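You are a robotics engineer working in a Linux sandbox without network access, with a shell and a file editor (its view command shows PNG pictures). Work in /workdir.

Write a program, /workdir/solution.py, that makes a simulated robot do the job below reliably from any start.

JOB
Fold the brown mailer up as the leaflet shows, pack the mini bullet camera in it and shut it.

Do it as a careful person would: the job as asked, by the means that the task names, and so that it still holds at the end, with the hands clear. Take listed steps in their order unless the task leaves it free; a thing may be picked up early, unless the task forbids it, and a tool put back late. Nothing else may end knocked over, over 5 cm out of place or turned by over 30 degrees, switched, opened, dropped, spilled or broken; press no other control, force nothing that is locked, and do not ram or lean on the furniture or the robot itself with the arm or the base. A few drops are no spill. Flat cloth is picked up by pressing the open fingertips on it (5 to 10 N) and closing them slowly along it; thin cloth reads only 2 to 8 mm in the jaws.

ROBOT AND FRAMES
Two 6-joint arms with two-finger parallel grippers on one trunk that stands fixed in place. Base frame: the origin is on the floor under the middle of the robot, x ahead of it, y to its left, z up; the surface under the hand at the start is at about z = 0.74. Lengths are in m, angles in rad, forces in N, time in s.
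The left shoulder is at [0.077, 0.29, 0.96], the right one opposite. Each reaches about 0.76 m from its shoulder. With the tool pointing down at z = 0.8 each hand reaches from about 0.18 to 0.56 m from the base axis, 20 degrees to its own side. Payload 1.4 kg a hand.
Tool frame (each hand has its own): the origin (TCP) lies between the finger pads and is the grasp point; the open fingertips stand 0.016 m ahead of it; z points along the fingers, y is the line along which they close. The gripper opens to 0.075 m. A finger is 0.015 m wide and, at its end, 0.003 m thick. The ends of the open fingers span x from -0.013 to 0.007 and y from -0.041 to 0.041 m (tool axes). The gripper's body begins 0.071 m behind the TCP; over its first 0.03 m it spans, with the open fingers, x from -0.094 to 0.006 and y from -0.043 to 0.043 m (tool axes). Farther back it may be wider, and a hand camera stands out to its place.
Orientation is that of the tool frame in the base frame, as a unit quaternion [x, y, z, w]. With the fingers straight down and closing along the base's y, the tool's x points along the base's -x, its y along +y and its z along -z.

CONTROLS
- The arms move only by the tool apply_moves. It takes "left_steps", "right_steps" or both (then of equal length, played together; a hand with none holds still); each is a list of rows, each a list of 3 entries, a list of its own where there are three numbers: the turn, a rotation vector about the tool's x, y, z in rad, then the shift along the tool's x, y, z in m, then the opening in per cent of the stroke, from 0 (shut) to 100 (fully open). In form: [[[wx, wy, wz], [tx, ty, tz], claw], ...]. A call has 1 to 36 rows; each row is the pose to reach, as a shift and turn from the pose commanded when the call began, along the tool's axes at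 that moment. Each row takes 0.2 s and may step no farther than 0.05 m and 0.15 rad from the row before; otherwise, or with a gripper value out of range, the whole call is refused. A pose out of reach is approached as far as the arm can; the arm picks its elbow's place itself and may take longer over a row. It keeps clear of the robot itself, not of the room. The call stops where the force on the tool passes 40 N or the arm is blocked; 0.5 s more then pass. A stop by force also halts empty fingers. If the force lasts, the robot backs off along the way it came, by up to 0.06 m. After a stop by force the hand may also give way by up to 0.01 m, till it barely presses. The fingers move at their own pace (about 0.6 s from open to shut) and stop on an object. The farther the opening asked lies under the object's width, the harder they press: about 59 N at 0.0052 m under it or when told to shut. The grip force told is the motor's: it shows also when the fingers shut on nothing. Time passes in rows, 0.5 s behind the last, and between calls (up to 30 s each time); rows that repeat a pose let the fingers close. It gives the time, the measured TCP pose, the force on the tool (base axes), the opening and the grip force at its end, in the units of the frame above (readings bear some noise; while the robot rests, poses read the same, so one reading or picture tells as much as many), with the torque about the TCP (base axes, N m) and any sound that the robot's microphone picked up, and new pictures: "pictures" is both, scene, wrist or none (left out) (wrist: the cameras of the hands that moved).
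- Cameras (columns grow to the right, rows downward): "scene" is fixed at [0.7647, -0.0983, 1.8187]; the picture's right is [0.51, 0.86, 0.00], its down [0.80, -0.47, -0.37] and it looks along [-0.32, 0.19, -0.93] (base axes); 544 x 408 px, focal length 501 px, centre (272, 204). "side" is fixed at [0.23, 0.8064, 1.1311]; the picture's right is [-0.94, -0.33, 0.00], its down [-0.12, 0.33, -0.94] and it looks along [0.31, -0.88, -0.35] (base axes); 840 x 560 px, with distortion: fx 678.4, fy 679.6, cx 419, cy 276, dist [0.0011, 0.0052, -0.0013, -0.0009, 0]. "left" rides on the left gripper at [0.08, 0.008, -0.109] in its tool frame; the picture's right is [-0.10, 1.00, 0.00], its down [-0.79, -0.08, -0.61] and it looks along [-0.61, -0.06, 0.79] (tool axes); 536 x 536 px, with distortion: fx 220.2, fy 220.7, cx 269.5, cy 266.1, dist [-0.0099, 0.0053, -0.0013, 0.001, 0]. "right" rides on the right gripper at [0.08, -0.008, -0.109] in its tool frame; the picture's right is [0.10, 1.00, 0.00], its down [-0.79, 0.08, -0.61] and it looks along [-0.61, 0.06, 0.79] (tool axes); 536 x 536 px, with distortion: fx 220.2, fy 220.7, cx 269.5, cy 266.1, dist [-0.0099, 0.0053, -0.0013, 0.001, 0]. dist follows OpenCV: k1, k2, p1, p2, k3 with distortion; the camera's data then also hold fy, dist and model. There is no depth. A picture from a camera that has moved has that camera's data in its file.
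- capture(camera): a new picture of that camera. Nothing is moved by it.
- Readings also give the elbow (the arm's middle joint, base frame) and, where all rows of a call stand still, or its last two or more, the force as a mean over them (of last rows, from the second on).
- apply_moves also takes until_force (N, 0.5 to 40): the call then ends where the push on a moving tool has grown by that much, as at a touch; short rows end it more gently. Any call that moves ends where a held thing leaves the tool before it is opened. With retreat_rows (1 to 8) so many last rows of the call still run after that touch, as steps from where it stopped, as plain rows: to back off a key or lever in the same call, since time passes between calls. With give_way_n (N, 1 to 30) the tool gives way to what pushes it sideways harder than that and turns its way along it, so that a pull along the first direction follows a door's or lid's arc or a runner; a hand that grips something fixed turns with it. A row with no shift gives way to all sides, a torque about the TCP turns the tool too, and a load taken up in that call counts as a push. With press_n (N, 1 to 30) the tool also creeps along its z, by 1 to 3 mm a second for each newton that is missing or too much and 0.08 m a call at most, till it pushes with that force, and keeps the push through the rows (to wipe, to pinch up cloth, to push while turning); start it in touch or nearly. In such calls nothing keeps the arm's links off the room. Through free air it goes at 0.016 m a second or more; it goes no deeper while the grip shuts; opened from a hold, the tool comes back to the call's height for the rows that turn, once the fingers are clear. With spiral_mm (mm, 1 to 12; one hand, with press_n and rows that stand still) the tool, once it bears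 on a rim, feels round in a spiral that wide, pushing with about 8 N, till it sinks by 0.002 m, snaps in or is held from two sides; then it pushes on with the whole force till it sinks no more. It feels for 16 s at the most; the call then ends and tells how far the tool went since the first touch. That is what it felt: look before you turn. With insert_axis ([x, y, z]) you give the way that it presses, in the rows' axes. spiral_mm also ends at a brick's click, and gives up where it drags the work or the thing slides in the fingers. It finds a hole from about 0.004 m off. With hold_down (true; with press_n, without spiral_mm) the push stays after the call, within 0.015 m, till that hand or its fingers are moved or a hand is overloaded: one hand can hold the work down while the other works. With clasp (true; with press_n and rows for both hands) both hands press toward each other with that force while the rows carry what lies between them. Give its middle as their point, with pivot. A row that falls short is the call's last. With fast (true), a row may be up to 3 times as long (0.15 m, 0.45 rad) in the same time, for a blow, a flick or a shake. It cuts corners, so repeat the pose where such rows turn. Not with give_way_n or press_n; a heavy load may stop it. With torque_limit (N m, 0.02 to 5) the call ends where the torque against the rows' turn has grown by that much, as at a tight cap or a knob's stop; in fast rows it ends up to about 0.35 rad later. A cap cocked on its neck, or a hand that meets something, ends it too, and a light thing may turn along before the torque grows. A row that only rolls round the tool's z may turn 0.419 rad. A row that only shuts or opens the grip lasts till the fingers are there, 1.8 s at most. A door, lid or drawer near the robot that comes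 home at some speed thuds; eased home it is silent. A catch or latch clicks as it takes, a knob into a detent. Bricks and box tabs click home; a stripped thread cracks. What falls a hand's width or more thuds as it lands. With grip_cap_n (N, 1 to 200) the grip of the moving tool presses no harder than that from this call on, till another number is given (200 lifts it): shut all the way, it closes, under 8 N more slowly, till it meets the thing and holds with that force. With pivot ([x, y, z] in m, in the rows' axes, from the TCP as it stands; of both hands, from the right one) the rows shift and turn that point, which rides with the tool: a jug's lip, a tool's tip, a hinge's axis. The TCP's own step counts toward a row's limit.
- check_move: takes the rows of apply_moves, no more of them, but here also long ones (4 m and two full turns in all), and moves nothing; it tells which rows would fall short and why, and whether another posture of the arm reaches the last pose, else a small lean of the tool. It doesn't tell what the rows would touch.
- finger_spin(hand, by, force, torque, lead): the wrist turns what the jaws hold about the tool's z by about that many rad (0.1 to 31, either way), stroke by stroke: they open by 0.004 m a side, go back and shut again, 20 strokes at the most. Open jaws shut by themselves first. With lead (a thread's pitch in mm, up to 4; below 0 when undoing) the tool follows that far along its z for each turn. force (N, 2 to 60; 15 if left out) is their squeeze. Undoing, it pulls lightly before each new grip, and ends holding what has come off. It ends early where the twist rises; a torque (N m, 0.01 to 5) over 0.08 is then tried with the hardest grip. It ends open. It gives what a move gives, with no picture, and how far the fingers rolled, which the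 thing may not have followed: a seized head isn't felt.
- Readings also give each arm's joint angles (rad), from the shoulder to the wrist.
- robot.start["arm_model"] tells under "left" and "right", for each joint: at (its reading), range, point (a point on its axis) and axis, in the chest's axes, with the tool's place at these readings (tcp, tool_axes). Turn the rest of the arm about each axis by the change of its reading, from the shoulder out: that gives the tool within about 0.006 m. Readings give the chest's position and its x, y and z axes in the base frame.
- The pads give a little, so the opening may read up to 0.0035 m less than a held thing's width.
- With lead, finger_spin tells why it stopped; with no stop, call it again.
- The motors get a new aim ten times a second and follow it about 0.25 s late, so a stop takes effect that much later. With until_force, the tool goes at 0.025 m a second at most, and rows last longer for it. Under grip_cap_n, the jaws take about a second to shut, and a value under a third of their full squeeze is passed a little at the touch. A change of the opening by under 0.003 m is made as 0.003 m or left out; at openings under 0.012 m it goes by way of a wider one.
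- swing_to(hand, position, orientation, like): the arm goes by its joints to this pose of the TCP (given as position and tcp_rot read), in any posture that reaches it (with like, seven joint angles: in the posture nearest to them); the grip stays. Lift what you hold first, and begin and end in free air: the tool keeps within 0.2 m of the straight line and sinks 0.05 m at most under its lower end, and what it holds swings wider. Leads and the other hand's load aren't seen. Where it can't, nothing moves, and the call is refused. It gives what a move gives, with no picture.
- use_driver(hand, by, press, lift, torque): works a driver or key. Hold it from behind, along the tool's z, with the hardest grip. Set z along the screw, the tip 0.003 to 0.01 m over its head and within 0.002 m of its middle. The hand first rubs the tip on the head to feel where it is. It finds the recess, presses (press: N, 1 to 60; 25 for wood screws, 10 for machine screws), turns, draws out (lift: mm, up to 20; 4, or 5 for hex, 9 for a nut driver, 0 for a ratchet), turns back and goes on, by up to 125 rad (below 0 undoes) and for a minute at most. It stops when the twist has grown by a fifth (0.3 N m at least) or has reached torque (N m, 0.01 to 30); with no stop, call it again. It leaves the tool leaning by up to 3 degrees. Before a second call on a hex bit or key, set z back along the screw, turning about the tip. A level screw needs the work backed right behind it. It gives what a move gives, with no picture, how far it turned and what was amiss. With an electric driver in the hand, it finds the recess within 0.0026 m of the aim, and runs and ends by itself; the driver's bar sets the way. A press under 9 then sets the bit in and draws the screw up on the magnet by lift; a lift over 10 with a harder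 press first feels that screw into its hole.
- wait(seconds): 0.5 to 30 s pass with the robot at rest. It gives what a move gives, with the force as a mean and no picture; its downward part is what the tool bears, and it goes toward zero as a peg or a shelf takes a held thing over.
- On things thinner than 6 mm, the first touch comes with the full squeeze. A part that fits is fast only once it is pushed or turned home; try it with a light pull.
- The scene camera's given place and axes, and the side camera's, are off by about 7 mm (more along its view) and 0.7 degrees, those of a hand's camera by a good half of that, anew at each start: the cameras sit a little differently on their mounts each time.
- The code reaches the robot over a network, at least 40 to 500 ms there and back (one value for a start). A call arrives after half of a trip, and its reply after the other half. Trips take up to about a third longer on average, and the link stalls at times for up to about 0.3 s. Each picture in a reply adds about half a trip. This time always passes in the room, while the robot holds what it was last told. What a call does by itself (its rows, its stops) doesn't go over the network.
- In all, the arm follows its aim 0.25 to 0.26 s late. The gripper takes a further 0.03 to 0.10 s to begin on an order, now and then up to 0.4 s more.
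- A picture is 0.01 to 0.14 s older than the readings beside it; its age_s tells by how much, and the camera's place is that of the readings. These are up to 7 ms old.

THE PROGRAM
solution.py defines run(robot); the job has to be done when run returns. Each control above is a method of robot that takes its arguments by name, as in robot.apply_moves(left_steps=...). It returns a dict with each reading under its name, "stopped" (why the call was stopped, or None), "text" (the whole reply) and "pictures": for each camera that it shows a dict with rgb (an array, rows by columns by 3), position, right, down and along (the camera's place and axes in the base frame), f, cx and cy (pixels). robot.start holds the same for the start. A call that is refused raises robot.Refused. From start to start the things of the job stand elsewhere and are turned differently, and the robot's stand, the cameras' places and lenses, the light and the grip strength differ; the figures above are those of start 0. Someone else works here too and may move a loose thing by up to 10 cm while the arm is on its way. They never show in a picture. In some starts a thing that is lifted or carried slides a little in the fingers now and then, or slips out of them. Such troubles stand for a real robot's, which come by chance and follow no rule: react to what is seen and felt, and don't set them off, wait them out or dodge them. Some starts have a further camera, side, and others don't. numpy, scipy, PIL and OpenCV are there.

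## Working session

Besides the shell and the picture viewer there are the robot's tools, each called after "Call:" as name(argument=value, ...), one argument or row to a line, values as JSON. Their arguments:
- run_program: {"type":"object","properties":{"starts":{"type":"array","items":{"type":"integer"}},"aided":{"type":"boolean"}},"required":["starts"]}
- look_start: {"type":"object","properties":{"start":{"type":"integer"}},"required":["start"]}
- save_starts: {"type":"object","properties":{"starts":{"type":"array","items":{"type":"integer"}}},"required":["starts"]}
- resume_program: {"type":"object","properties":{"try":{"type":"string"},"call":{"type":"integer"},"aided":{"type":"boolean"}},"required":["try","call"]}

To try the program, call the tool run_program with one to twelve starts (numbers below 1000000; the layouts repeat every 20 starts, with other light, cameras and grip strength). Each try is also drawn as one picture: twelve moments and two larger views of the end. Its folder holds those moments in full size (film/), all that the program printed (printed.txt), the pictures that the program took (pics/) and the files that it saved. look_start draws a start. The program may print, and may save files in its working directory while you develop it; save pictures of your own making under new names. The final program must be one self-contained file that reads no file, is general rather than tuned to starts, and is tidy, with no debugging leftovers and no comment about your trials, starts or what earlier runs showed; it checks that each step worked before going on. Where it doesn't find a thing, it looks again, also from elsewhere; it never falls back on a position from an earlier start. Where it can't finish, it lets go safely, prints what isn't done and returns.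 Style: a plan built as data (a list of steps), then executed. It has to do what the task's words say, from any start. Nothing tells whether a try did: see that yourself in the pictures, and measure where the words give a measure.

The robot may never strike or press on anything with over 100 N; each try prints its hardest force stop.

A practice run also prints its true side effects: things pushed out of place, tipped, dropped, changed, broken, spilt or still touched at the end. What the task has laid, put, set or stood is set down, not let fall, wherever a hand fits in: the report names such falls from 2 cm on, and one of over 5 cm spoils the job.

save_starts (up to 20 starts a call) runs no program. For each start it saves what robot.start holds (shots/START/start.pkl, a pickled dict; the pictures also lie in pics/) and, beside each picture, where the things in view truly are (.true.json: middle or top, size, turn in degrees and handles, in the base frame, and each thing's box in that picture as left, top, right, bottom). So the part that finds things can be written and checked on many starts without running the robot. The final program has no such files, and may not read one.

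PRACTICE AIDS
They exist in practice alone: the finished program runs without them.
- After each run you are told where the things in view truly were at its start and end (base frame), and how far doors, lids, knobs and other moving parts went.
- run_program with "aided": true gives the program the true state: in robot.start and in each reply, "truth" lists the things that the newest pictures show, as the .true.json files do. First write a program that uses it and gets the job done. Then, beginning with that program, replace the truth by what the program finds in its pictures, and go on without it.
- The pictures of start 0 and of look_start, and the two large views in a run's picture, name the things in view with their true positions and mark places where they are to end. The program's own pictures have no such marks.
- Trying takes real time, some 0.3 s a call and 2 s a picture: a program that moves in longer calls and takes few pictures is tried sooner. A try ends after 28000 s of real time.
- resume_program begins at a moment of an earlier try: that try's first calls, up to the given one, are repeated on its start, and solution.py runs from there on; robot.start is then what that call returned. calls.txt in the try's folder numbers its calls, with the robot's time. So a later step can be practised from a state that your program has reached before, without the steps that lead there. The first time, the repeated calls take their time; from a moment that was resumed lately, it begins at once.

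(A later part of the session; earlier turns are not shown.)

```bash
cd /workdir; ls -la . src dev | head -100
```

```text
.:
total 48
drwxr-xr-x  9 agent agent 4096 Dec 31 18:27 .
drwxr-xr-x 22 root  root  4096 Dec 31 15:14 ..
drwxr-xr-x  2 agent agent 4096 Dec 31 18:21 __pycache__
drwxr-xr-x  2 agent agent 4096 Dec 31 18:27 dev
drwxr-xr-x  2 agent agent 4096 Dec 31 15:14 pics
drwxr-xr-x 24 agent agent 4096 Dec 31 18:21 runs
drwxr-xr-x 22 agent agent 4096 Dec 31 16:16 shots
-rw-r--r--  1 agent agent 8067 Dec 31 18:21 solution.py
drwxr-xr-x  2 agent agent 4096 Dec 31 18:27 src
drwxr-xr-x  3 agent agent 4096 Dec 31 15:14 start0

dev:
total 56396
drwxr-xr-x 2 agent agent     4096 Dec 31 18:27 .
drwxr-xr-x 9 agent agent     4096 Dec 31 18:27 ..
-rw-r--r-- 1 agent agent     1014 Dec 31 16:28 a3.py
-rw-r--r-- 1 agent agent     3496 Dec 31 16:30 a4.py
-rw-r--r-- 1 agent agent     1214 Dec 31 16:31 a5.py
-rw-r--r-- 1 agent agent     1301 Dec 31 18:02 dry.py
-rw-r--r-- 1 agent agent      787 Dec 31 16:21 e1.py
-rw-r--r-- 1 agent agent      845 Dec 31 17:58 e10.py
-rw-r--r-- 1 agent agent     1293 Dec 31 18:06 e11.py
-rw-r--r-- 1 agent agent      994 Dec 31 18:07 e12.py
-rw-r--r-- 1 agent agent     1210 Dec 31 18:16 e13.py
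-rw-r--r-- 1 agent agent      881 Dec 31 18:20 e14.py
-rw-r--r-- 1 agent agent      655 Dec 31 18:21 e15.py
-rw-r--r-- 1 agent agent      689 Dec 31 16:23 e2.py
-rw-r--r-- 1 agent agent      817 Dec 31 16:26 e3.py
-rw-r--r-- 1 agent agent      833 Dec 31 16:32 e4.py
-rw-r--r-- 1 agent agent      883 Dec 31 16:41 e5.py
-rw-r--r-- 1 agent agent      769 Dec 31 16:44 e6.py
-rw-r--r-- 1 agent agent      941 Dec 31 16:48 e7.py
-rw-r--r-- 1 agent agent     1170 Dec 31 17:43 e8.py
-rw-r--r-- 1 agent agent     1137 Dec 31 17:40 e9.py
-rw-r--r-- 1 agent agent 42518958 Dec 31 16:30 fits.pkl
-rw-r--r-- 1 agent agent      867 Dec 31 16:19 geo.py
-rw-r--r-- 1 agent agent  1686784 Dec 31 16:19 grip.png
-rw-r--r-- 1 agent agent      452 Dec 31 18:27 h.py
-rw-r--r-- 1 agent agent      700 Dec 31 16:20 kin0.py
-rw-r--r-- 1 agent agent  1313897 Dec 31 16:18 leaf.png
-rw-r--r-- 1 agent agent     7412 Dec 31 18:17 lib.py
-rw-r--r-- 1 agent agent     7914 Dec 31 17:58 lib1.py
-rw-r--r-- 1 agent agent    46922 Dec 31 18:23 m.png
-rwxr-xr-x 1 agent agent       94 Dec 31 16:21 mk.sh
-rw-r--r-- 1 agent agent      714 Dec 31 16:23 mont.py
-rw-r--r-- 1 agent agent  1102862 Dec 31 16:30 ortho.png
-rw-r--r-- 1 agent agent  1357916 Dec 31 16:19 rect.png
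-rw-r--r-- 1 agent agent  3271869 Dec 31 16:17 scenes0.png
-rw-r--r-- 1 agent agent  2999446 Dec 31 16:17 scenes1.png
-rw-r--r-- 1 agent agent  3287458 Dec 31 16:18 sides.png
-rw-r--r-- 1 agent agent    10482 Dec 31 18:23 sim.py
-rw-r--r-- 1 agent agent      690 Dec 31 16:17 sum.py
-rw-r--r-- 1 agent agent     1587 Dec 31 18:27 truthjob.py
-rw-r--r-- 1 agent agent      725 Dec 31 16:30 vis.py

src:
total 28
drwxr-xr-x 2 agent agent  4096 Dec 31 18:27 .
drwxr-xr-x 9 agent agent  4096 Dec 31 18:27 ..
-rw-r--r-- 1 agent agent 12313 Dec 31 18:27 a_core.py
-rw-r--r-- 1 agent agent  3119 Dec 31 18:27 d_steps.py
```

```bash
cd /workdir; cat src/a_core.py; cat src/d_steps.py
```

```text
"""Fold a roll-end mailer from its flat blank, pack the bullet camera and shut the lid.

Lengths are in mm, forces in N and angles in degrees unless a name says otherwise; joint angles are in rad.
The mailer's frame lies under the middle of its floor: u toward the lid, v to the left, z up.
"""
from dataclasses import dataclass, field, replace

import cv2
import numpy as np
from scipy.spatial.transform import Rotation

# ---------------------------------------------------------------- geometry

TABLE_Z = 740.0
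SIDES = {'left': 1, 'right': -1}
OTHER = {'left': 'right', 'right': 'left'}


class Trouble(Exception):
    """A step did not go as planned."""


def sin(degrees):
    return np.sin(np.radians(degrees))


def cos(degrees):
    return np.cos(np.radians(degrees))


def atan(y, x):
    return np.degrees(np.arctan2(y, x))


def rigid(position=(0, 0, 0), axes=np.eye(3)):
    frame = np.eye(4)
    frame[:3, :3], frame[:3, 3] = axes, position
    return frame


def shift(x=0.0, y=0.0, z=0.0):
    return rigid((x, y, z))


def turn(x=0.0, y=0.0, z=0.0):
    """The frame turned by this rotation vector."""
    return rigid(axes=cv2.Rodrigues(np.radians([x, y, z], dtype=float))[0])


def inverse(frame):
    return rigid(-frame[:3, :3].T @ frame[:3, 3], frame[:3, :3].T)


def place(frame, points):
    return np.asarray(points, float) @ frame[:3, :3].T + frame[:3, 3]


def rotvec(frame):
    return Rotation.from_matrix(frame[:3, :3]).as_rotvec(degrees=True)


def heading(frame):
    return atan(frame[1, 0], frame[0, 0])


def gap(a, b):
    """Distance and angle between two frames."""
    step = inverse(a) @ b
    return np.linalg.norm(step[:3, 3]), np.linalg.norm(rotvec(step))


def between(a, b, part):
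    step = inverse(a) @ b
    return a @ shift(*part * step[:3, 3]) @ turn(*part * rotvec(step))


# ---------------------------------------------------------------- the mailer

CARD = 2.8


@dataclass
class Panel:
    parent: str
    crease: np.ndarray      # on the flat blank: x toward the panel, y along the crease, z out of the inner face
    outline: np.ndarray     # (u, v) on the flat blank


def cut_pattern():
    def panel(parent, u, v, direction, outline):
        return Panel(parent, shift(u, v, CARD / 2) @ turn(z=direction), np.array(outline, float))

    def mirrored(half):
        return half + [(u, -v) for u, v in half[::-1]]

    panels = {
        'floor': panel(None, 0, 0, 0, mirrored([(-54, 93.3), (54, 93.3)])),
        'front wall': panel('floor', -54, 0, 180, mirrored([(-112, 90), (-54, 90)])),
        'back wall': panel('floor', 54, 0, 0, mirrored([(54, 90), (112, 90)])),
        'lid': panel('back wall', 112, 0, 0, mirrored([(112, 82), (216.6, 82)])),
        'tuck flap': panel('lid', 216.6, 0, 0, mirrored([(216.6, 78), (250, 77), (262, 72), (267.5, 60)])),
    }
    ear = [(57, 90), (110, 90), (110, 113), (95, 138), (60, 138), (57, 135)]
    for side, s in SIDES.items():
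        for name, parent, u, v, outline in [
            ('front ear', 'front wall', -83.5, 90, [(-u, v) for u, v in ear]),
            ('back ear', 'back wall', 83.5, 90, ear),
            ('outer wall', 'floor', 0, 93.3, [(-55, 93.3), (55, 93.3), (55, 151.3), (-55, 151.3)]),
            ('wall top', f'{side} outer wall', 0, 151.3, [(-51, 151.3), (51, 151.3), (51, 158), (-51, 158)]),
            ('inner wall', f'{side} wall top', 0, 158, [(-51, 158), (51, 158), (48, 213), (-48, 213)]),
            ('lid wing', 'lid', 162, 82, [(114, 82), (120, 101), (136, 119), (160, 131), (193, 131), (210, 82)]),
        ]:
            panels[f'{side} {name}'] = panel(parent, u, s * v, s * 90, [(a, s * b) for a, b in outline])
    return panels


PANELS = cut_pattern()


@dataclass
class Mailer:
    frame: np.ndarray
    angles: dict = field(default_factory=lambda: dict.fromkeys(PANELS, 0.0))

    def carried(self, name):
        """Takes points of the flat blank to where this panel has carried them, in the base frame."""
        panel = PANELS[name]
        if panel.parent is None:
            return self.frame
        return self.crease(name) @ turn(y=-self.angles[name]) @ inverse(panel.crease)

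    def crease(self, name):
        return self.carried(PANELS[name].parent) @ PANELS[name].crease

    def folded(self, angles):
        return Mailer(self.frame, {**self.angles, **angles})


# ---------------------------------------------------------------- the arms

DOWN = rigid(axes=np.diag([-1.0, 1.0, -1.0]))
TIP = np.array([-2.0, 0.0, 16.0])
WRIST = np.array([-44.0, 0.0, -166.3])
STROKE = 75.0
ZERO = np.array([0, 0, 1, 1, 1, 0]) * np.pi / 2
LOWER = np.array([-2.583, -1.535, 0.4, -1.535, 0.035, -2.059])
UPPER = np.array([3.019, 2.059, 3.054, 1.535, 3.106, 2.059])
STIFFNESS = np.array([80, 80, 80, 10, 10, 10]) * 1000.0     # N mm / rad
DEAD_BAND = np.array([4, 13, 9, 9, 9, 5.5]) / 1000


def forward(side, joints):
    """The tool's frame and its Jacobian."""
    s = SIDES[side]
    points = [(60, 919), (80, 960), (80, 1224), (325, 1284), (325, 1210), (325, 1210)]
    axes = [(0, 0, -s), (0, 1, 0), (0, 1, 0), (0, 1, 0), (s, 0, 0), (0, 0, s)]
    frame, lines = np.eye(4), []
    for (x, z), axis, angle in zip(points, np.array(axes), np.degrees(joints - ZERO)):
        lines.append((place(frame, (x, 300 * s, z)), frame[:3, :3] @ axis))
        frame = frame @ shift(x, 300 * s, z) @ turn(*axis * angle) @ shift(-x, -300 * s, -z)
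    tool = frame @ shift(281, 300 * s, 1043.7) @ DOWN
    points, axes = np.swapaxes(lines, 0, 1)
    return tool, np.vstack([np.cross(axes, tool[:3, 3] - points).T, axes.T])


def backward(side, tool):
    """The joint angles for a tool frame; the elbow's is out of its range where the arm is too short."""
    s = SIDES[side]
    x, y, z = place(tool, WRIST) - (60, 300 * s, 960)
    azimuth = np.arctan2(y, x)
    m = turn(z=-np.degrees(azimuth)) @ tool @ DOWN
    pitch, lean, roll = np.arctan2(m[0, 2], m[2, 2]), -np.arcsin(m[1, 2]), np.arctan2(m[1, 0], m[1, 1])
    out, up = np.hypot(x, y) - 20 + 74 * np.sin(pitch), z + 74 * np.cos(pitch)
    upper, fore, crank = 264, np.hypot(245, 60), np.arctan2(245, 60)
    bend = np.arccos(np.clip((out ** 2 + up ** 2 - upper ** 2 - fore ** 2) / (2 * upper * fore), -1, 1))
    shoulder = np.arctan2(out, up) - np.arctan2(fore * np.sin(bend), upper + fore * np.cos(bend))
    return ZERO + (-s * azimuth, shoulder, bend - crank, pitch - shoulder - bend + crank, s * lean, s * roll)


def margin(joints):
    return min((joints - LOWER).min(), (UPPER - joints).min())


@dataclass
class Aim:
    """Where a hand truly is to be, how far open, and what it presses with there (base axes)."""
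    tool: np.ndarray
    width: float = 0.0
    force: np.ndarray = field(default_factory=lambda: np.zeros(3))
    moment: np.ndarray = field(default_factory=lambda: np.zeros(3))     # about the TCP, N mm

    def toward(self, other, part):
        mixed = [a + part * (b - a) for a, b in
                 [(self.width, other.width), (self.force, other.force), (self.moment, other.moment)]]
        return Aim(between(self.tool, other.tool, part), *mixed)

    def moved(self, x=0.0, y=0.0, z=0.0):
        return Aim(shift(x, y, z) @ self.tool, self.width)

    def drawn_back(self, distance):
        return Aim(self.tool @ shift(z=-distance), self.width)

    def opened(self, width):
        return replace(self, width=width)


def aim(frame, point, attitude, width=0.0, finger=0, force=(0, 0, 0), moment=(0, 0, 0)):
    """Puts the middle of the fingertips, or the tip of the finger on that side of the tool's y, on a point.

    All is given in `frame`; `attitude` turns the hand from pointing down that frame's z.
    """
    tip = TIP + (0, finger * width / 2, 0)
    tool = frame @ shift(*point) @ attitude @ DOWN @ shift(*-tip)
    force = frame[:3, :3] @ force
    return Aim(tool, width, force, frame[:3, :3] @ moment + np.cross(tool[:3, :3] @ tip, force))


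def motor_joints(side, goal, offsets=0.0):
    """The joint angles that reach an aim, and how far beyond them the soft joints must be told to go."""
    joints = backward(side, goal.tool)
    return joints - offsets, forward(side, joints)[1].T @ np.r_[goal.force, goal.moment] / STIFFNESS


def reach_margin(side, path):
    return min(margin(sum(motor_joints(side, goal))) for goal in path)


def read_tool(reading, side):
    return rigid(np.multiply(reading[f'{side}_position'], 1000), Rotation.from_quat(reading[f'{side}_tcp_rot']).as_matrix())


class Arm:
    """Turns aims into commands: it allows for the joints' offsets, softness and friction."""

    def __init__(self, side, reading):
        self.side = side
        self.offsets = np.zeros(6)      # true minus read joint angles
        self.commanded = read_tool(reading, side)
        self.joints = backward(side, self.commanded)
        self.drag = np.zeros(6)         # the way each joint last moved
        self.aim = Aim(self.commanded, reading[f'{side}_width'] * 1000)

    def command_for(self, goal):
        joints, give = motor_joints(self.side, goal, self.offsets)
        self.drag = np.clip(self.drag + (joints - self.joints) / 0.002, -1, 1)
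        self.joints, self.aim = joints, goal
        return forward(self.side, np.clip(joints + give + DEAD_BAND * self.drag, LOWER + 0.004, UPPER - 0.004))[0]

    def row(self, command, width):
        step = inverse(self.commanded) @ command
        return [np.radians(rotvec(step)).tolist(), (step[:3, 3] / 1000).tolist(), float(np.clip(100 * width / STROKE, 0, 100))]


class Arms:
    def __init__(self, robot):
        self.robot = robot
        self.reading = robot.start
        self.arm = {side: Arm(side, robot.start) for side in SIDES}

    def width(self, side):
        return self.reading[f'{side}_width'] * 1000

    def tool(self, side):
        """Where the tool truly is, as far as the readings tell."""
        return forward(side, backward(side, read_tool(self.reading, side)) + self.arm[side].offsets)[0]

    def move(self, side, path, pace=20.0, rest=1, grip=None):
        """Takes a hand through a list of aims, at about `pace` mm a row."""
        arm = self.arm[side]
        goals, last = [], arm.aim
        for goal in path:
            distance, angle = gap(last.tool, goal.tool)
            count = int(np.ceil(max(distance / pace, angle / (2 + pace / 5), np.linalg.norm(goal.force - last.force) / 4,
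                                    abs(goal.width - last.width) / (2 * pace), 1)))
            goals += [last.toward(goal, (i + 1) / count) for i in range(count)]
            last = goal
        if reach_margin(side, goals) < -0.12:
            raise Trouble(f'the {side} arm cannot reach')
        rows, command = [], arm.commanded
        for goal in goals + [last] * rest:
            start, command = command, arm.command_for(goal)
            distance, angle = gap(start, command)
            count = int(np.ceil(max(distance / 47, angle / 8.3, 1)))
            rows += [(between(start, command, (i + 1) / count), goal.width) for i in range(count)]
        for first in range(0, len(rows), 36):
            part = rows[first:first + 36]
            options = {f'{side}_steps': [arm.row(*row) for row in part]}
            if grip:
                options['grip_cap_n'] = grip
            self.reading = self.robot.apply_moves(**options)
            arm.commanded = part[-1][0]
            if self.reading['stopped'] or 'out of reach' in self.reading['text']:
                raise Trouble(f'the {side} arm was stopped: {self.reading["stopped"] or self.reading["text"]}')

    def travel(self, side, goal, clearance=0.0):
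        """Goes to an aim through free air, by the joints, with the fingertips at least that high on the way."""
        here = self.arm[side].aim
        ends = [backward(side, end.tool) for end in (here, goal)]
        distance, angle = gap(here.tool, goal.tool)
        count = int(np.ceil(max(distance / 40, np.abs(ends[1] - ends[0]).max() / 0.12, 2)))
        path = []
        for part in np.arange(1, count) / count:
            tool = forward(side, ends[0] + part * (ends[1] - ends[0]))[0]
            floor = max(TABLE_Z + clearance, min(place(end.tool, TIP)[2] for end in (here, goal)))
            path.append(Aim(shift(z=max(0, floor - place(tool, TIP)[2])) @ tool, goal.width))
        self.move(side, path + [goal], pace=45)
# ---------------------------------------------------------------- pinch strokes on a flap that lies on the table

def pinch(crease, stance, inset, lean, width, press=0.0, lift=0.0):
    """One fingertip stands `inset` inside the crease; the hand leans from over it, away from the flap."""
    along, flip, tilt = stance
    return aim(crease, (-inset, along, CARD / 2 + lift), turn(y=-lean) @ turn(x=tilt) @ turn(z=90 * flip),
               width, flip, (0, 0, -press))


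def jaw_for(length, angle, inset, lean):
    """The opening at which the outer finger just touches a flap that stands at this angle."""
    if angle - lean < 90:
        return (length * cos(angle) + inset) * cos(lean) + length * sin(angle) * sin(lean) + CARD / 2 * sin(angle - lean)
    return inset * sin(angle) / sin(angle - lean) + CARD / 2


class Job:
    def stroke(self, side, name, length, stance, lean, goal, press=20):
        arms, angle = self.arms, self.mailer.angles[name]
        crease = self.mailer.crease(name)
        inset = min(0.9 * length, STROKE - 6 - length * cos(angle))
        level = -2.2 if angle < 5 else 1
        high = 15 + length * sin(angle)
        arms.travel(side, pinch(crease, stance, inset, level, STROKE, lift=high))
        arms.move(side, [pinch(crease, stance, inset, level, STROKE, lift=6), pinch(crease, stance, inset, level, STROKE, press)], pace=10)
        self.say(side, 'land')
        if angle < 58:
            width = jaw_for(length, angle, inset, level)
            arms.move(side, [pinch(crease, stance, inset, level, width, press).opened(width - 8)], rest=3, grip=10)
            self.say(side, 'shut')
            depth, path = length * sin(angle - level), []
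            for now in np.linspace(angle, 130, 40):
                x, z = length * cos(now) + inset, length * sin(now)
                width = np.sqrt(max(x * x + z * z - depth * depth, 1))
                tilt = atan(z, x) - atan(depth, width)
                if tilt > lean or now - tilt > 62:
                    break
                path.append(pinch(crease, stance, inset, tilt, width, press).opened(width - 8))
                angle, level = now, tilt
            arms.move(side, path[2::3] + path[-1:])
            self.say(side, 'rolled %.0f' % angle)
        if angle - level > 52:
            goal = min(goal, 90 + lean + np.degrees(np.arcsin((inset - 2) * cos(lean) / length)))
            path = []
            for now in np.linspace(angle, goal, 9)[1:]:
                tilt = np.clip(now - 62, level, lean)
                while jaw_for(length, now, inset, tilt) > STROKE:
                    tilt -= 1
                path.append(pinch(crease, stance, inset, tilt, jaw_for(length, now, inset, tilt), press + 5))
            arms.move(side, path, pace=5, rest=2, grip=30)
            self.say(side, 'pressed %.0f' % goal, (90, 5, (-54, 45, 40), .2))
            level = tilt
        arms.move(side, [pinch(crease, stance, inset, level, STROKE, 8), pinch(crease, stance, inset, 0, STROKE, 4),
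                         pinch(crease, stance, inset, 0, STROKE, lift=length + 12)])
        self.say(side, 'free')
```

```bash
cd /workdir; cat dev/sim.py; cat dev/h.py dev/truthjob.py; cat /tmp/t2.py; cat dev/mk.sh dev/dry.py dev/mont.py
```

```text
"""Offline stand-in for the robot and the mailer, built from measurements."""
import numpy as np, mujoco, cv2, pickle
exec(open('/workdir/dev/lib.py').read())
TH=2.8
def panels():
    P=[('floor',None,None,None,0,[(-54,-93.3),(54,-93.3),(54,93.3),(-54,93.3)]),
       ('front wall','floor',(-54,0),(0,1),180,[(-54,-90),(-54,90),(-112,90),(-112,-90)]),
       ('back wall','floor',(54,0),(0,-1),180,[(54,-90),(54,90),(112,90),(112,-90)]),
       ('lid','back wall',(112,0),(0,-1),164,[(112,-82),(112,82),(216.6,82),(216.6,-82)]),
       ('tuck flap','lid',(216.6,0),(0,-1),156,[(216.6,78),(250,77),(262,72),(267.5,60),(267.5,-60),(262,-72),(250,-77),(216.6,-78)])]
    for n,s in(('left',1),('right',-1)):
        m=lambda L:[(u,v*s) for u,v in L]
        for e,t in(('front',-1),('back',1)):
            P.append((f'{n} {e} ear',e+' wall',(83*t,90*s),(s,0),53,m([(57*t,90),(110*t,90),(110*t,113),(95*t,138),(60*t,138),(57*t,135)])))
        P+=[(n+' outer wall','floor',(0,93.3*s),(s,0),110,m([(-55,93.3),(55,93.3),(55,151.3),(-55,151.3)])),
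            (n+' wall top',n+' outer wall',(0,151.3*s),(s,0),102,m([(-51,151.3),(51,151.3),(51,158),(-51,158)])),
            (n+' inner wall',n+' wall top',(0,158*s),(s,0),102,m([(-51,158),(51,158),(48,213),(-48,213)])),
            (n+' lid wing','lid',(162,82*s),(s,0),96,m([(114,82),(120,101),(136,119),(160,131),(193,131),(210,82)]))]
    return P
PAN=panels()
def f(v): return ' '.join('%.6g'%x for x in np.ravel(v))
def build(B,mu,thick):
    A=[];ch={}
    for p in PAN: ch.setdefault(p[1],[]).append(p)
    def body(p):
        n,par,piv,ax,L,poly=p; V=[(u/1e3,v/1e3,z/1e3) for u,v in poly for z in(0,TH)]
        A.append(f'<mesh name="{n}" vertex="{f(V)}"/>')
        j='<freejoint/>' if par is None else f'<joint name="{n}" pos="{f([piv[0]/1e3,piv[1]/1e3,TH/2e3])}" axis="{f([*ax,0])}" range="-3.1 3.1" stiffness="1" damping="{.00004*L}" armature="2e-5"/>'
        at='' if par else f'pos="{f(B[:3,3])}" quat="{f(np.roll(Rot.from_matrix(B[:3,:3]).as_quat(),1))}"'
        return f'<body name="{n}" {at}>{j}<geom name="{n}" type="mesh" mesh="{n}" density="170" rgba=".8 .6 .35 1"/>'+''.join(body(c) for c in ch.get(n,[]))+'</body>'
    box=body(PAN[0]); arms='';act='';eq=''
    for s in(1,-1):
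        V=[(x,s*y,z) for x,z,t in[(.005,.016,.003),(-.009,.016,.003),(-.06,-.071,thick),(.006,-.071,thick)] for y in(0,t)]
        A.append(f'<mesh name="fin{s}" vertex="{f(V)}"/>')
    for h in('left','right'):
        P,Ax,T0=CH[h]; x=''; b=2 if h=='left' else 4
        G=f'contype="{b}" conaffinity="{7-b}" rgba=".3 .3 .35 1" mass="0"'
        geo=['',f'<geom type="capsule" size=".035" fromto="{f([*P[1],*P[2]])}" {G}/>',f'<geom type="capsule" size=".03" fromto="{f([*(P[2]+[.03,0,.06]),*P[3]])}" {G}/>',f'<geom type="capsule" size=".033" fromto="{f([*P[3],*(P[4]-[.02,0,0])])}" {G}/>','','']
        for j in range(6):
            x+=f'<body name="{h}{j}" gravcomp="1"><inertial pos="{f(P[min(j+1,5)] if j<5 else P[5]-[0,0,.04])}" mass="{[.2,1.2,.9,.45,.35,.5][j]}" diaginertia=".001 .001 .001"/><joint name="{h}{j}" pos="{f(P[j])}" axis="{f(Ax[j])}" ref="{ZERO[j]}" armature="{.032 if j<3 else .0018}" frictionloss="{BAND[j]*KP[j]}" solreffriction=".004 1" solimpfriction=".999 .9999 .001"/>'+geo[j]
            act+=f'<position joint="{h}{j}" kp="{KP[j]}" kv="{5 if j<3 else 1}"/>'
        x+=f'<body name="{h} hand" pos="{f(T0[:3,3])}" quat="0 0 1 0"><geom name="{h} body" type="box" pos="-.044 0 -.086" size=".05 .043 .015" {G}/><geom name="{h} motor" type="cylinder" size=".034" fromto="-.044 0 -.1 -.044 0 -.16" {G}/><geom name="{h} stalk" type="capsule" size=".006" fromto="-.02 0 -.12 .08 0 -.12" {G}/><geom name="{h} cam" type="sphere" size=".018" pos=".088 0 -.118" {G}/>'
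        for s in(1,-1):
            x+=f'<body gravcomp="1"><inertial pos="0 0 0" mass=".05" diaginertia="1e-5 1e-5 1e-5"/><joint name="{h}f{s}" type="slide" axis="0 {s} 0" range="0 .0375" armature=".5"/><geom name="{h} finger{"A" if s>0 else "B"}" type="mesh" mesh="fin{s}" friction="{mu}" {G}/></body>'
        arms+=x+'</body>'*7
        act+=f'<position joint="{h}f1" kp="45000" kv="300" forcerange="-118 118"/>'; eq+=f'<joint joint1="{h}f1" joint2="{h}f-1" solref=".004 1"/>'
    return f'''<mujoco><compiler angle="radian"/><option timestep=".001" integrator="implicitfast" cone="elliptic" impratio="10"><flag multiccd="enable"/></option>
<default><geom friction=".5" solref=".004 1" solimp=".98 .999 .0005" contype="1" conaffinity="7"/></default><asset>{''.join(A)}</asset>
<worldbody><geom name="table" type="plane" pos="0 0 .74" size="2 2 .1" rgba=".9 .9 .85 1"/><geom name="platform" type="box" pos="0 0 .855" size=".16 .45 .035" contype="1" conaffinity="1" rgba=".2 .2 .2 1"/>{box}{arms}</worldbody><actuator>{act}</actuator><equality>{eq}</equality></mujoco>'''
class Sim:
    class Refused(Exception): pass
    def __init__(s,B,sets={},mu=1.,keep=.63,k=2.2,thick=.006,err=np.eye(4)):
        s.m=m=mujoco.MjModel.from_xml_string(build(B,mu,thick)); s.d=d=mujoco.MjData(m); s.keep=keep; s.err=err
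        s.names=[p[0] for p in PAN[1:]]; s.j=np.array([m.joint(n).id for n in s.names]); s.a=m.jnt_qposadr[s.j]; s.k=np.array([p[4] for p in PAN[1:]])*k/1e3
        x=np.radians([sets.get(n,0) for n in s.names]); d.qpos[s.a]=x; s.rest=x/1.12; s.anch=x+s.rest*.04
        m.jnt_stiffness[s.j]=4*s.k; s.cmd={}; s.q={}; s.claw={}; s.cap={}; s.shots=[]; s.lock={}
        s.qa={h:[m.joint(f'{h}{j}').qposadr[0] for j in range(6)] for h in CH}
        for i,h in enumerate(CH):
            s.q[h]=np.array([.3,.265,1.524,1.347,1.559,.3]); s.cmd[h]=fk(h,s.q[h]); d.qpos[s.qa[h]]=s.q[h]; d.ctrl[7*i:7*i+7]=[*s.q[h],.0375]; s.claw[h]=100; s.cap[h]=59
            for t in(1,-1): d.joint(f'{h}f{t}').qpos=.0375
        s.run(.3,{h:s.q[h] for h in CH}); s.start=s.reply()
    def run(s,t,goal):
        m,d=s.m,s.d; n=int(round(t/.005)); y=np.radians(17.2)
        for i in range(n):
            for k,h in enumerate(CH):
                q=s.q[h]+(goal[h]-s.q[h])*(i+1)/n; d.ctrl[7*k:7*k+6]+=(q-d.ctrl[7*k:7*k+6])*.05
                v=.0002 if s.cap[h]<59 else .0003; c=d.ctrl[7*k+6]; now=d.joint(h+'f1').qpos[0]
                d.ctrl[7*k+6]=max(c+np.clip((s.claw[h]*.000375 if s.claw[h]>0 else -.003)-c,-v,v),now-s.cap[h]*2/45000)
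            x=d.qpos[s.a]; s.rest=np.minimum(np.maximum(s.rest,s.keep*(x-y)/1.12),np.maximum((x+1.07*y)/.88,x+y)); b=np.abs(s.rest)*.04+1e-4
            s.anch=np.clip(s.anch,x-b,x+b); m.qpos_spring[s.a]=(s.rest+3*s.anch)/4
            for h in CH:
                ids=[s.names.index(f'{h} {n}') for n in('outer wall','wall top','inner wall')]; a=x[ids]
                e=np.array([93.3,1.4])+sum(L*np.array([np.cos(t),np.sin(t)]) for L,t in zip((58,6.7,55),np.cumsum(a)))
                if abs(e[0]-86.6)<2 and e[1]<6: s.lock[h]=1
                if h in s.lock: m.qpos_spring[s.a[ids]]=np.pi/2; m.jnt_stiffness[s.j[ids]]=10
            mujoco.mj_step(m,d,5)
        s.q=dict(goal)
    def apply_moves(s,left_steps=None,right_steps=None,grip_cap_n=None,pictures=None):
        S={h:r for h,r in(('left',left_steps),('right',right_steps)) if r}; C=dict(s.cmd)
        for h in S:
            if grip_cap_n: s.cap[h]=min(59,grip_cap_n)
        for i in range(len(next(iter(S.values())))):
            g=dict(s.q)
            for h in S:
                w,t,c=S[h][i]; s.cmd[h]=C[h]@pose(t,rv(w)); g[h]=ik(h,s.cmd[h],s.q[h]); s.claw[h]=c
            s.run(.2,g); s.watch()
        s.run(.7,s.q); return s.reply()
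    bad=()
    def watch(s):
        for a,b,F,p in s.contacts():
            if any(k in a+b for k in('body','motor','stalk','cam','platform','?')) or(a[:4]!=b[:4] and 'finger' in a and 'finger' in b): s.bad=tuple({*s.bad,a+'/'+b})
    def contacts(s):
        o=[];F=np.zeros(6)
        for i,c in enumerate(s.d.contact):
            mujoco.mj_contactForce(s.m,s.d,i,F)
            if F[0]>.02: o.append((s.m.geom(c.geom1).name or '?',s.m.geom(c.geom2).name or '?',c.frame.reshape(3,3).T@F[:3],c.pos.copy()))
        return o
    def box(s): b=s.d.body('floor'); return pose(b.xpos,b.xmat.reshape(3,3))
    def touch(s):
        I=inv(s.box()); D={}
        for a,b,F,p in s.contacts():
            if a=='table' and 'finger' not in b: continue
            D.setdefault((a,b),[]).append((F,p))
        sh=lambda n:''.join(w[0] for w in n.split())+(n[-1] if 'finger' in n else '')
        return '; '.join('%s>%s @%s F%s'%(sh(a),sh(b),f(np.round(ap(I,np.mean([p for F,p in v],0))*1e3)),f(np.round(I[:3,:3]@sum(F for F,p in v),1)+0)) for(a,b),v in D.items())
    def reply(s):
        r={'t':s.d.time,'stopped':None,'text':'','pictures':{}}
        for k,h in enumerate(CH):
            q=s.d.qpos[s.qa[h]]; T,J=fk(h,q,True); F=-np.linalg.solve(J.T,KP*(s.q[h]-q))
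            r.update({h+'_position':T[:3,3],h+'_tcp_rot':Rot.from_matrix(T[:3,:3]).as_quat(),h+'_joint angles':np.insert(q,2,0),h+'_width':2*s.d.joint(h+'f1').qpos[0],h+'_grip_force':max(0,-s.d.actuator_force[7*k+6]/2),h+'_contact_force':F[:3],h+'_ft_torque':F[3:]})
        B=s.box()@s.err; r['truth']=[{'name':'brown mailer','centre':B[:3,3],'yaw':np.degrees(np.arctan2(B[1,0],B[0,0]))-90}]+[{'name':n,'now':np.degrees(s.d.qpos[a])} for n,a in zip(s.names,s.a)]
        if s.bad: r['text']='HIT '+' '.join(s.bad); s.bad=()
        return r
    def capture(s,camera): return s.reply()
    def wait(s,seconds): s.run(min(seconds,1),s.q); return s.reply()
    def snap(s,az=200,el=25,at=(0,0,60),span=.42,n=300):
        B=s.box(); c=ap(B,np.array(at)/1e3); a,e=np.radians([az,el]); back=B[:3,:3]@[np.cos(a)*np.cos(e),np.sin(a)*np.cos(e),np.sin(e)]; D=1.5
        r=np.cross([0,0,1],back); r/=np.linalg.norm(r); dn=np.cross(r,back); g=(np.arange(n)-n/2)/n*span/D; X,Y=np.meshgrid(g,g)
        V=(-back+X[...,None]*r+Y[...,None]*dn).reshape(-1,3); ids=np.zeros(n*n,'i4'); dist=np.zeros(n*n); N=np.zeros(n*n*3)
        s.m.geom_group[s.m.geom('platform').id]=1
        mujoco.mj_multiRay(s.m,s.d,c+back*D,V.ravel(),np.array([1,0,0,0,0,0],'u1'),1,-1,ids,dist,N,n*n,10.)
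        im=s.m.geom_rgba[ids,:3]*(.55+.45*np.abs(N.reshape(-1,3)@(.5*back+[0,0,.6]+.3*r)))[:,None]; im[ids<0]=1; im=im.reshape(n,n,3); I=ids.reshape(n,n)
        im[(I!=np.roll(I,1,0))|(I!=np.roll(I,1,1))]*=.4; s.shots.append((np.clip(im,0,1)*255).astype('u1')[...,::-1])
    def sheet(s,cols=4):
        S=s.shots+[s.shots[0]*0]*(-len(s.shots)%min(cols,len(s.shots))); cv2.imwrite('/workdir/dev/m.png',np.vstack([np.hstack(S[i:i+cols]) for i in range(0,len(S),cols)]))
"""Harness: loads src/*.py into one namespace with the stand-in."""
import sys,copy,pickle,glob,time,numpy as np
SIMNS={}; exec(open('/workdir/dev/sim.py').read(),SIMNS)
for _f in sorted(glob.glob('/workdir/src/*.py')): exec(compile(open(_f).read(),_f,'exec'),globals())
exec(open('/workdir/dev/truthjob.py').read())
def start(x,y,yaw,sets={},**kw):
    S=SIMNS['Sim'](SIMNS['pose']([x/1e3,y/1e3,.74],SIMNS['Rz'](yaw)),sets,**kw); return S,TruthJob(S)
def short(n): return ''.join(w[0] for w in n.split())
def fmt(v,d=0): return ' '.join('%.*f'%(d,x) for x in np.ravel(v)).replace('-0 ','0 ')
class TruthJob(Job):
    def __init__(s,robot):
        s.arms=Arms(robot); s.robot=robot; s.mailer=Mailer(np.eye(4)); s.sim=hasattr(robot,'touch'); s.verbose=True; s.take(robot.start)
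        if s.sim:
            mv=s.arms.move
            def move(*a,**k):
                mv(*a,**k)
                if s.arms.reading['text']: print('   !!',s.arms.reading['text'])
            s.arms.move=move
    def take(s,r):
        for t in r['truth']:
            n=t['name'].replace('brown mailer ','')
            if n=='brown mailer': s.mailer.frame=shift(*np.multiply(t['centre'][:2],1000),TABLE_Z)@turn(z=t['yaw']+90)
            elif 'now' in t: s.mailer.angles[n]=t['now']
            elif 'camera' in n: s.item=t
    def look(s,side,*a,**k): s.take(s.robot.capture(camera=side))
    def say(s,side,label='',snap=None):
        s.look(side); a=s.arms; I=inverse(s.mailer.frame); T=I@a.tool(side); C=I@a.arm[side].aim.tool; r=a.reading
        print(label,'| tip',fmt(place(T,TIP)),'err',fmt(place(T,TIP)-place(C,TIP)),'| F',fmt(I[:3,:3]@r.get(side+'_mean force',r[side+'_contact_force'])),'w %.0f g %.0f |'%(a.width(side),r[side+'_grip_force']),
              ' '.join('%s=%.0f'%(short(n),v) for n,v in s.mailer.angles.items() if abs(v)>.7),'| box',fmt([*s.mailer.frame[:2,3],heading(s.mailer.frame)]))
        if s.sim and s.verbose and s.robot.touch(): print('      ',s.robot.touch())
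        if s.sim and snap is not None: s.robot.snap(*snap)
exec(open('/workdir/dev/h.py').read())
rs=np.random.default_rng(0)
for s in SIDES:
    q=rs.uniform(-.4,.4,6)+[.3,.8,1.2,1,1.5,0]; print(np.abs(backward(s,forward(s,q)[0])-q).max(), np.abs(forward(s,q)[0][:3,3]-1000*SIMNS['fk'](s,q)[:3,3]).max())
S,J=start(401,100,10)
for i in range(5):
    J.stroke('left','front wall',58,(-45,1,0),36,168)
    if J.mailer.angles['front wall']>88: break
S.sheet()
#!/bin/bash
cd /workdir; cat dev/lib.py "$@" > solution.py; python3 -m py_compile solution.py
"""Dry run of solution.py with a mock robot: checks reach and row limits only."""
import sys,os,pickle,json,io,contextlib,numpy as np
os.makedirs('/tmp/dry',exist_ok=True); os.chdir('/tmp/dry')
G={}; exec(open('/workdir/solution.py').read(),G)
st=pickle.load(open('/workdir/shots/%s/start.pkl'%(sys.argv[1] if len(sys.argv)>1 else 0),'rb'))
import glob
tr={}
for f in glob.glob('/workdir/shots/%s/**/*.true.json'%(sys.argv[1] if len(sys.argv)>1 else 0),recursive=True):
    j=json.load(open(f)); j=j if isinstance(j,list) else j.get('things',j)
    for t in j: tr[t['name']]=t
st['truth']=list(tr.values())
class M:
    start=st
    def rep(s):
        r=dict(st); r['text']=''; r['stopped']=None; r['truth']=[]; r['left_width']=r['right_width']=.056; return r
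    def apply_moves(s,**k):
        for h in('left','right'):
            p=(np.eye(3),np.zeros(3))
            for w,t,c in k.get(h+'_steps',[]):
                R=G['rv'](w); a=np.linalg.norm(G['rlog'](p[0].T@R)); d=np.linalg.norm(np.array(t)-p[1])
                if a>.15 or d>.05: print('ROW TOO LONG',h,a,d,file=sys.stderr)
                p=(R,np.array(t))
        return s.rep()
    def capture(s,**k): return s.rep()
    def wait(s,**k): return s.rep()
with contextlib.redirect_stdout(io.StringIO()): G['run'](M())
print('dry ok')
import sys
from PIL import Image, ImageDraw
def mont(files,out,cols=3,scale=1.0,gamma=0.8):
    ims=[]
    for f in files:
        im=Image.open(f).convert('RGB').point(lambda v:255*(v/255)**gamma)
        if scale!=1: im=im.resize((int(im.width*scale),int(im.height*scale)),Image.LANCZOS)
        ImageDraw.Draw(im).text((4,4),f.split('/')[-1],fill=(255,255,0)); ims.append(im)
    w=max(i.width for i in ims);h=max(i.height for i in ims)
    cols=min(cols,len(ims))
    W=Image.new('RGB',(w*cols,h*((len(ims)+cols-1)//cols)))
    for i,im in enumerate(ims): W.paste(im,((i%cols)*w,(i//cols)*h))
    W.save(out)
if __name__=='__main__': mont(sys.argv[3:],'/workdir/dev/m.png',int(sys.argv[1]),float(sys.argv[2]))
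```

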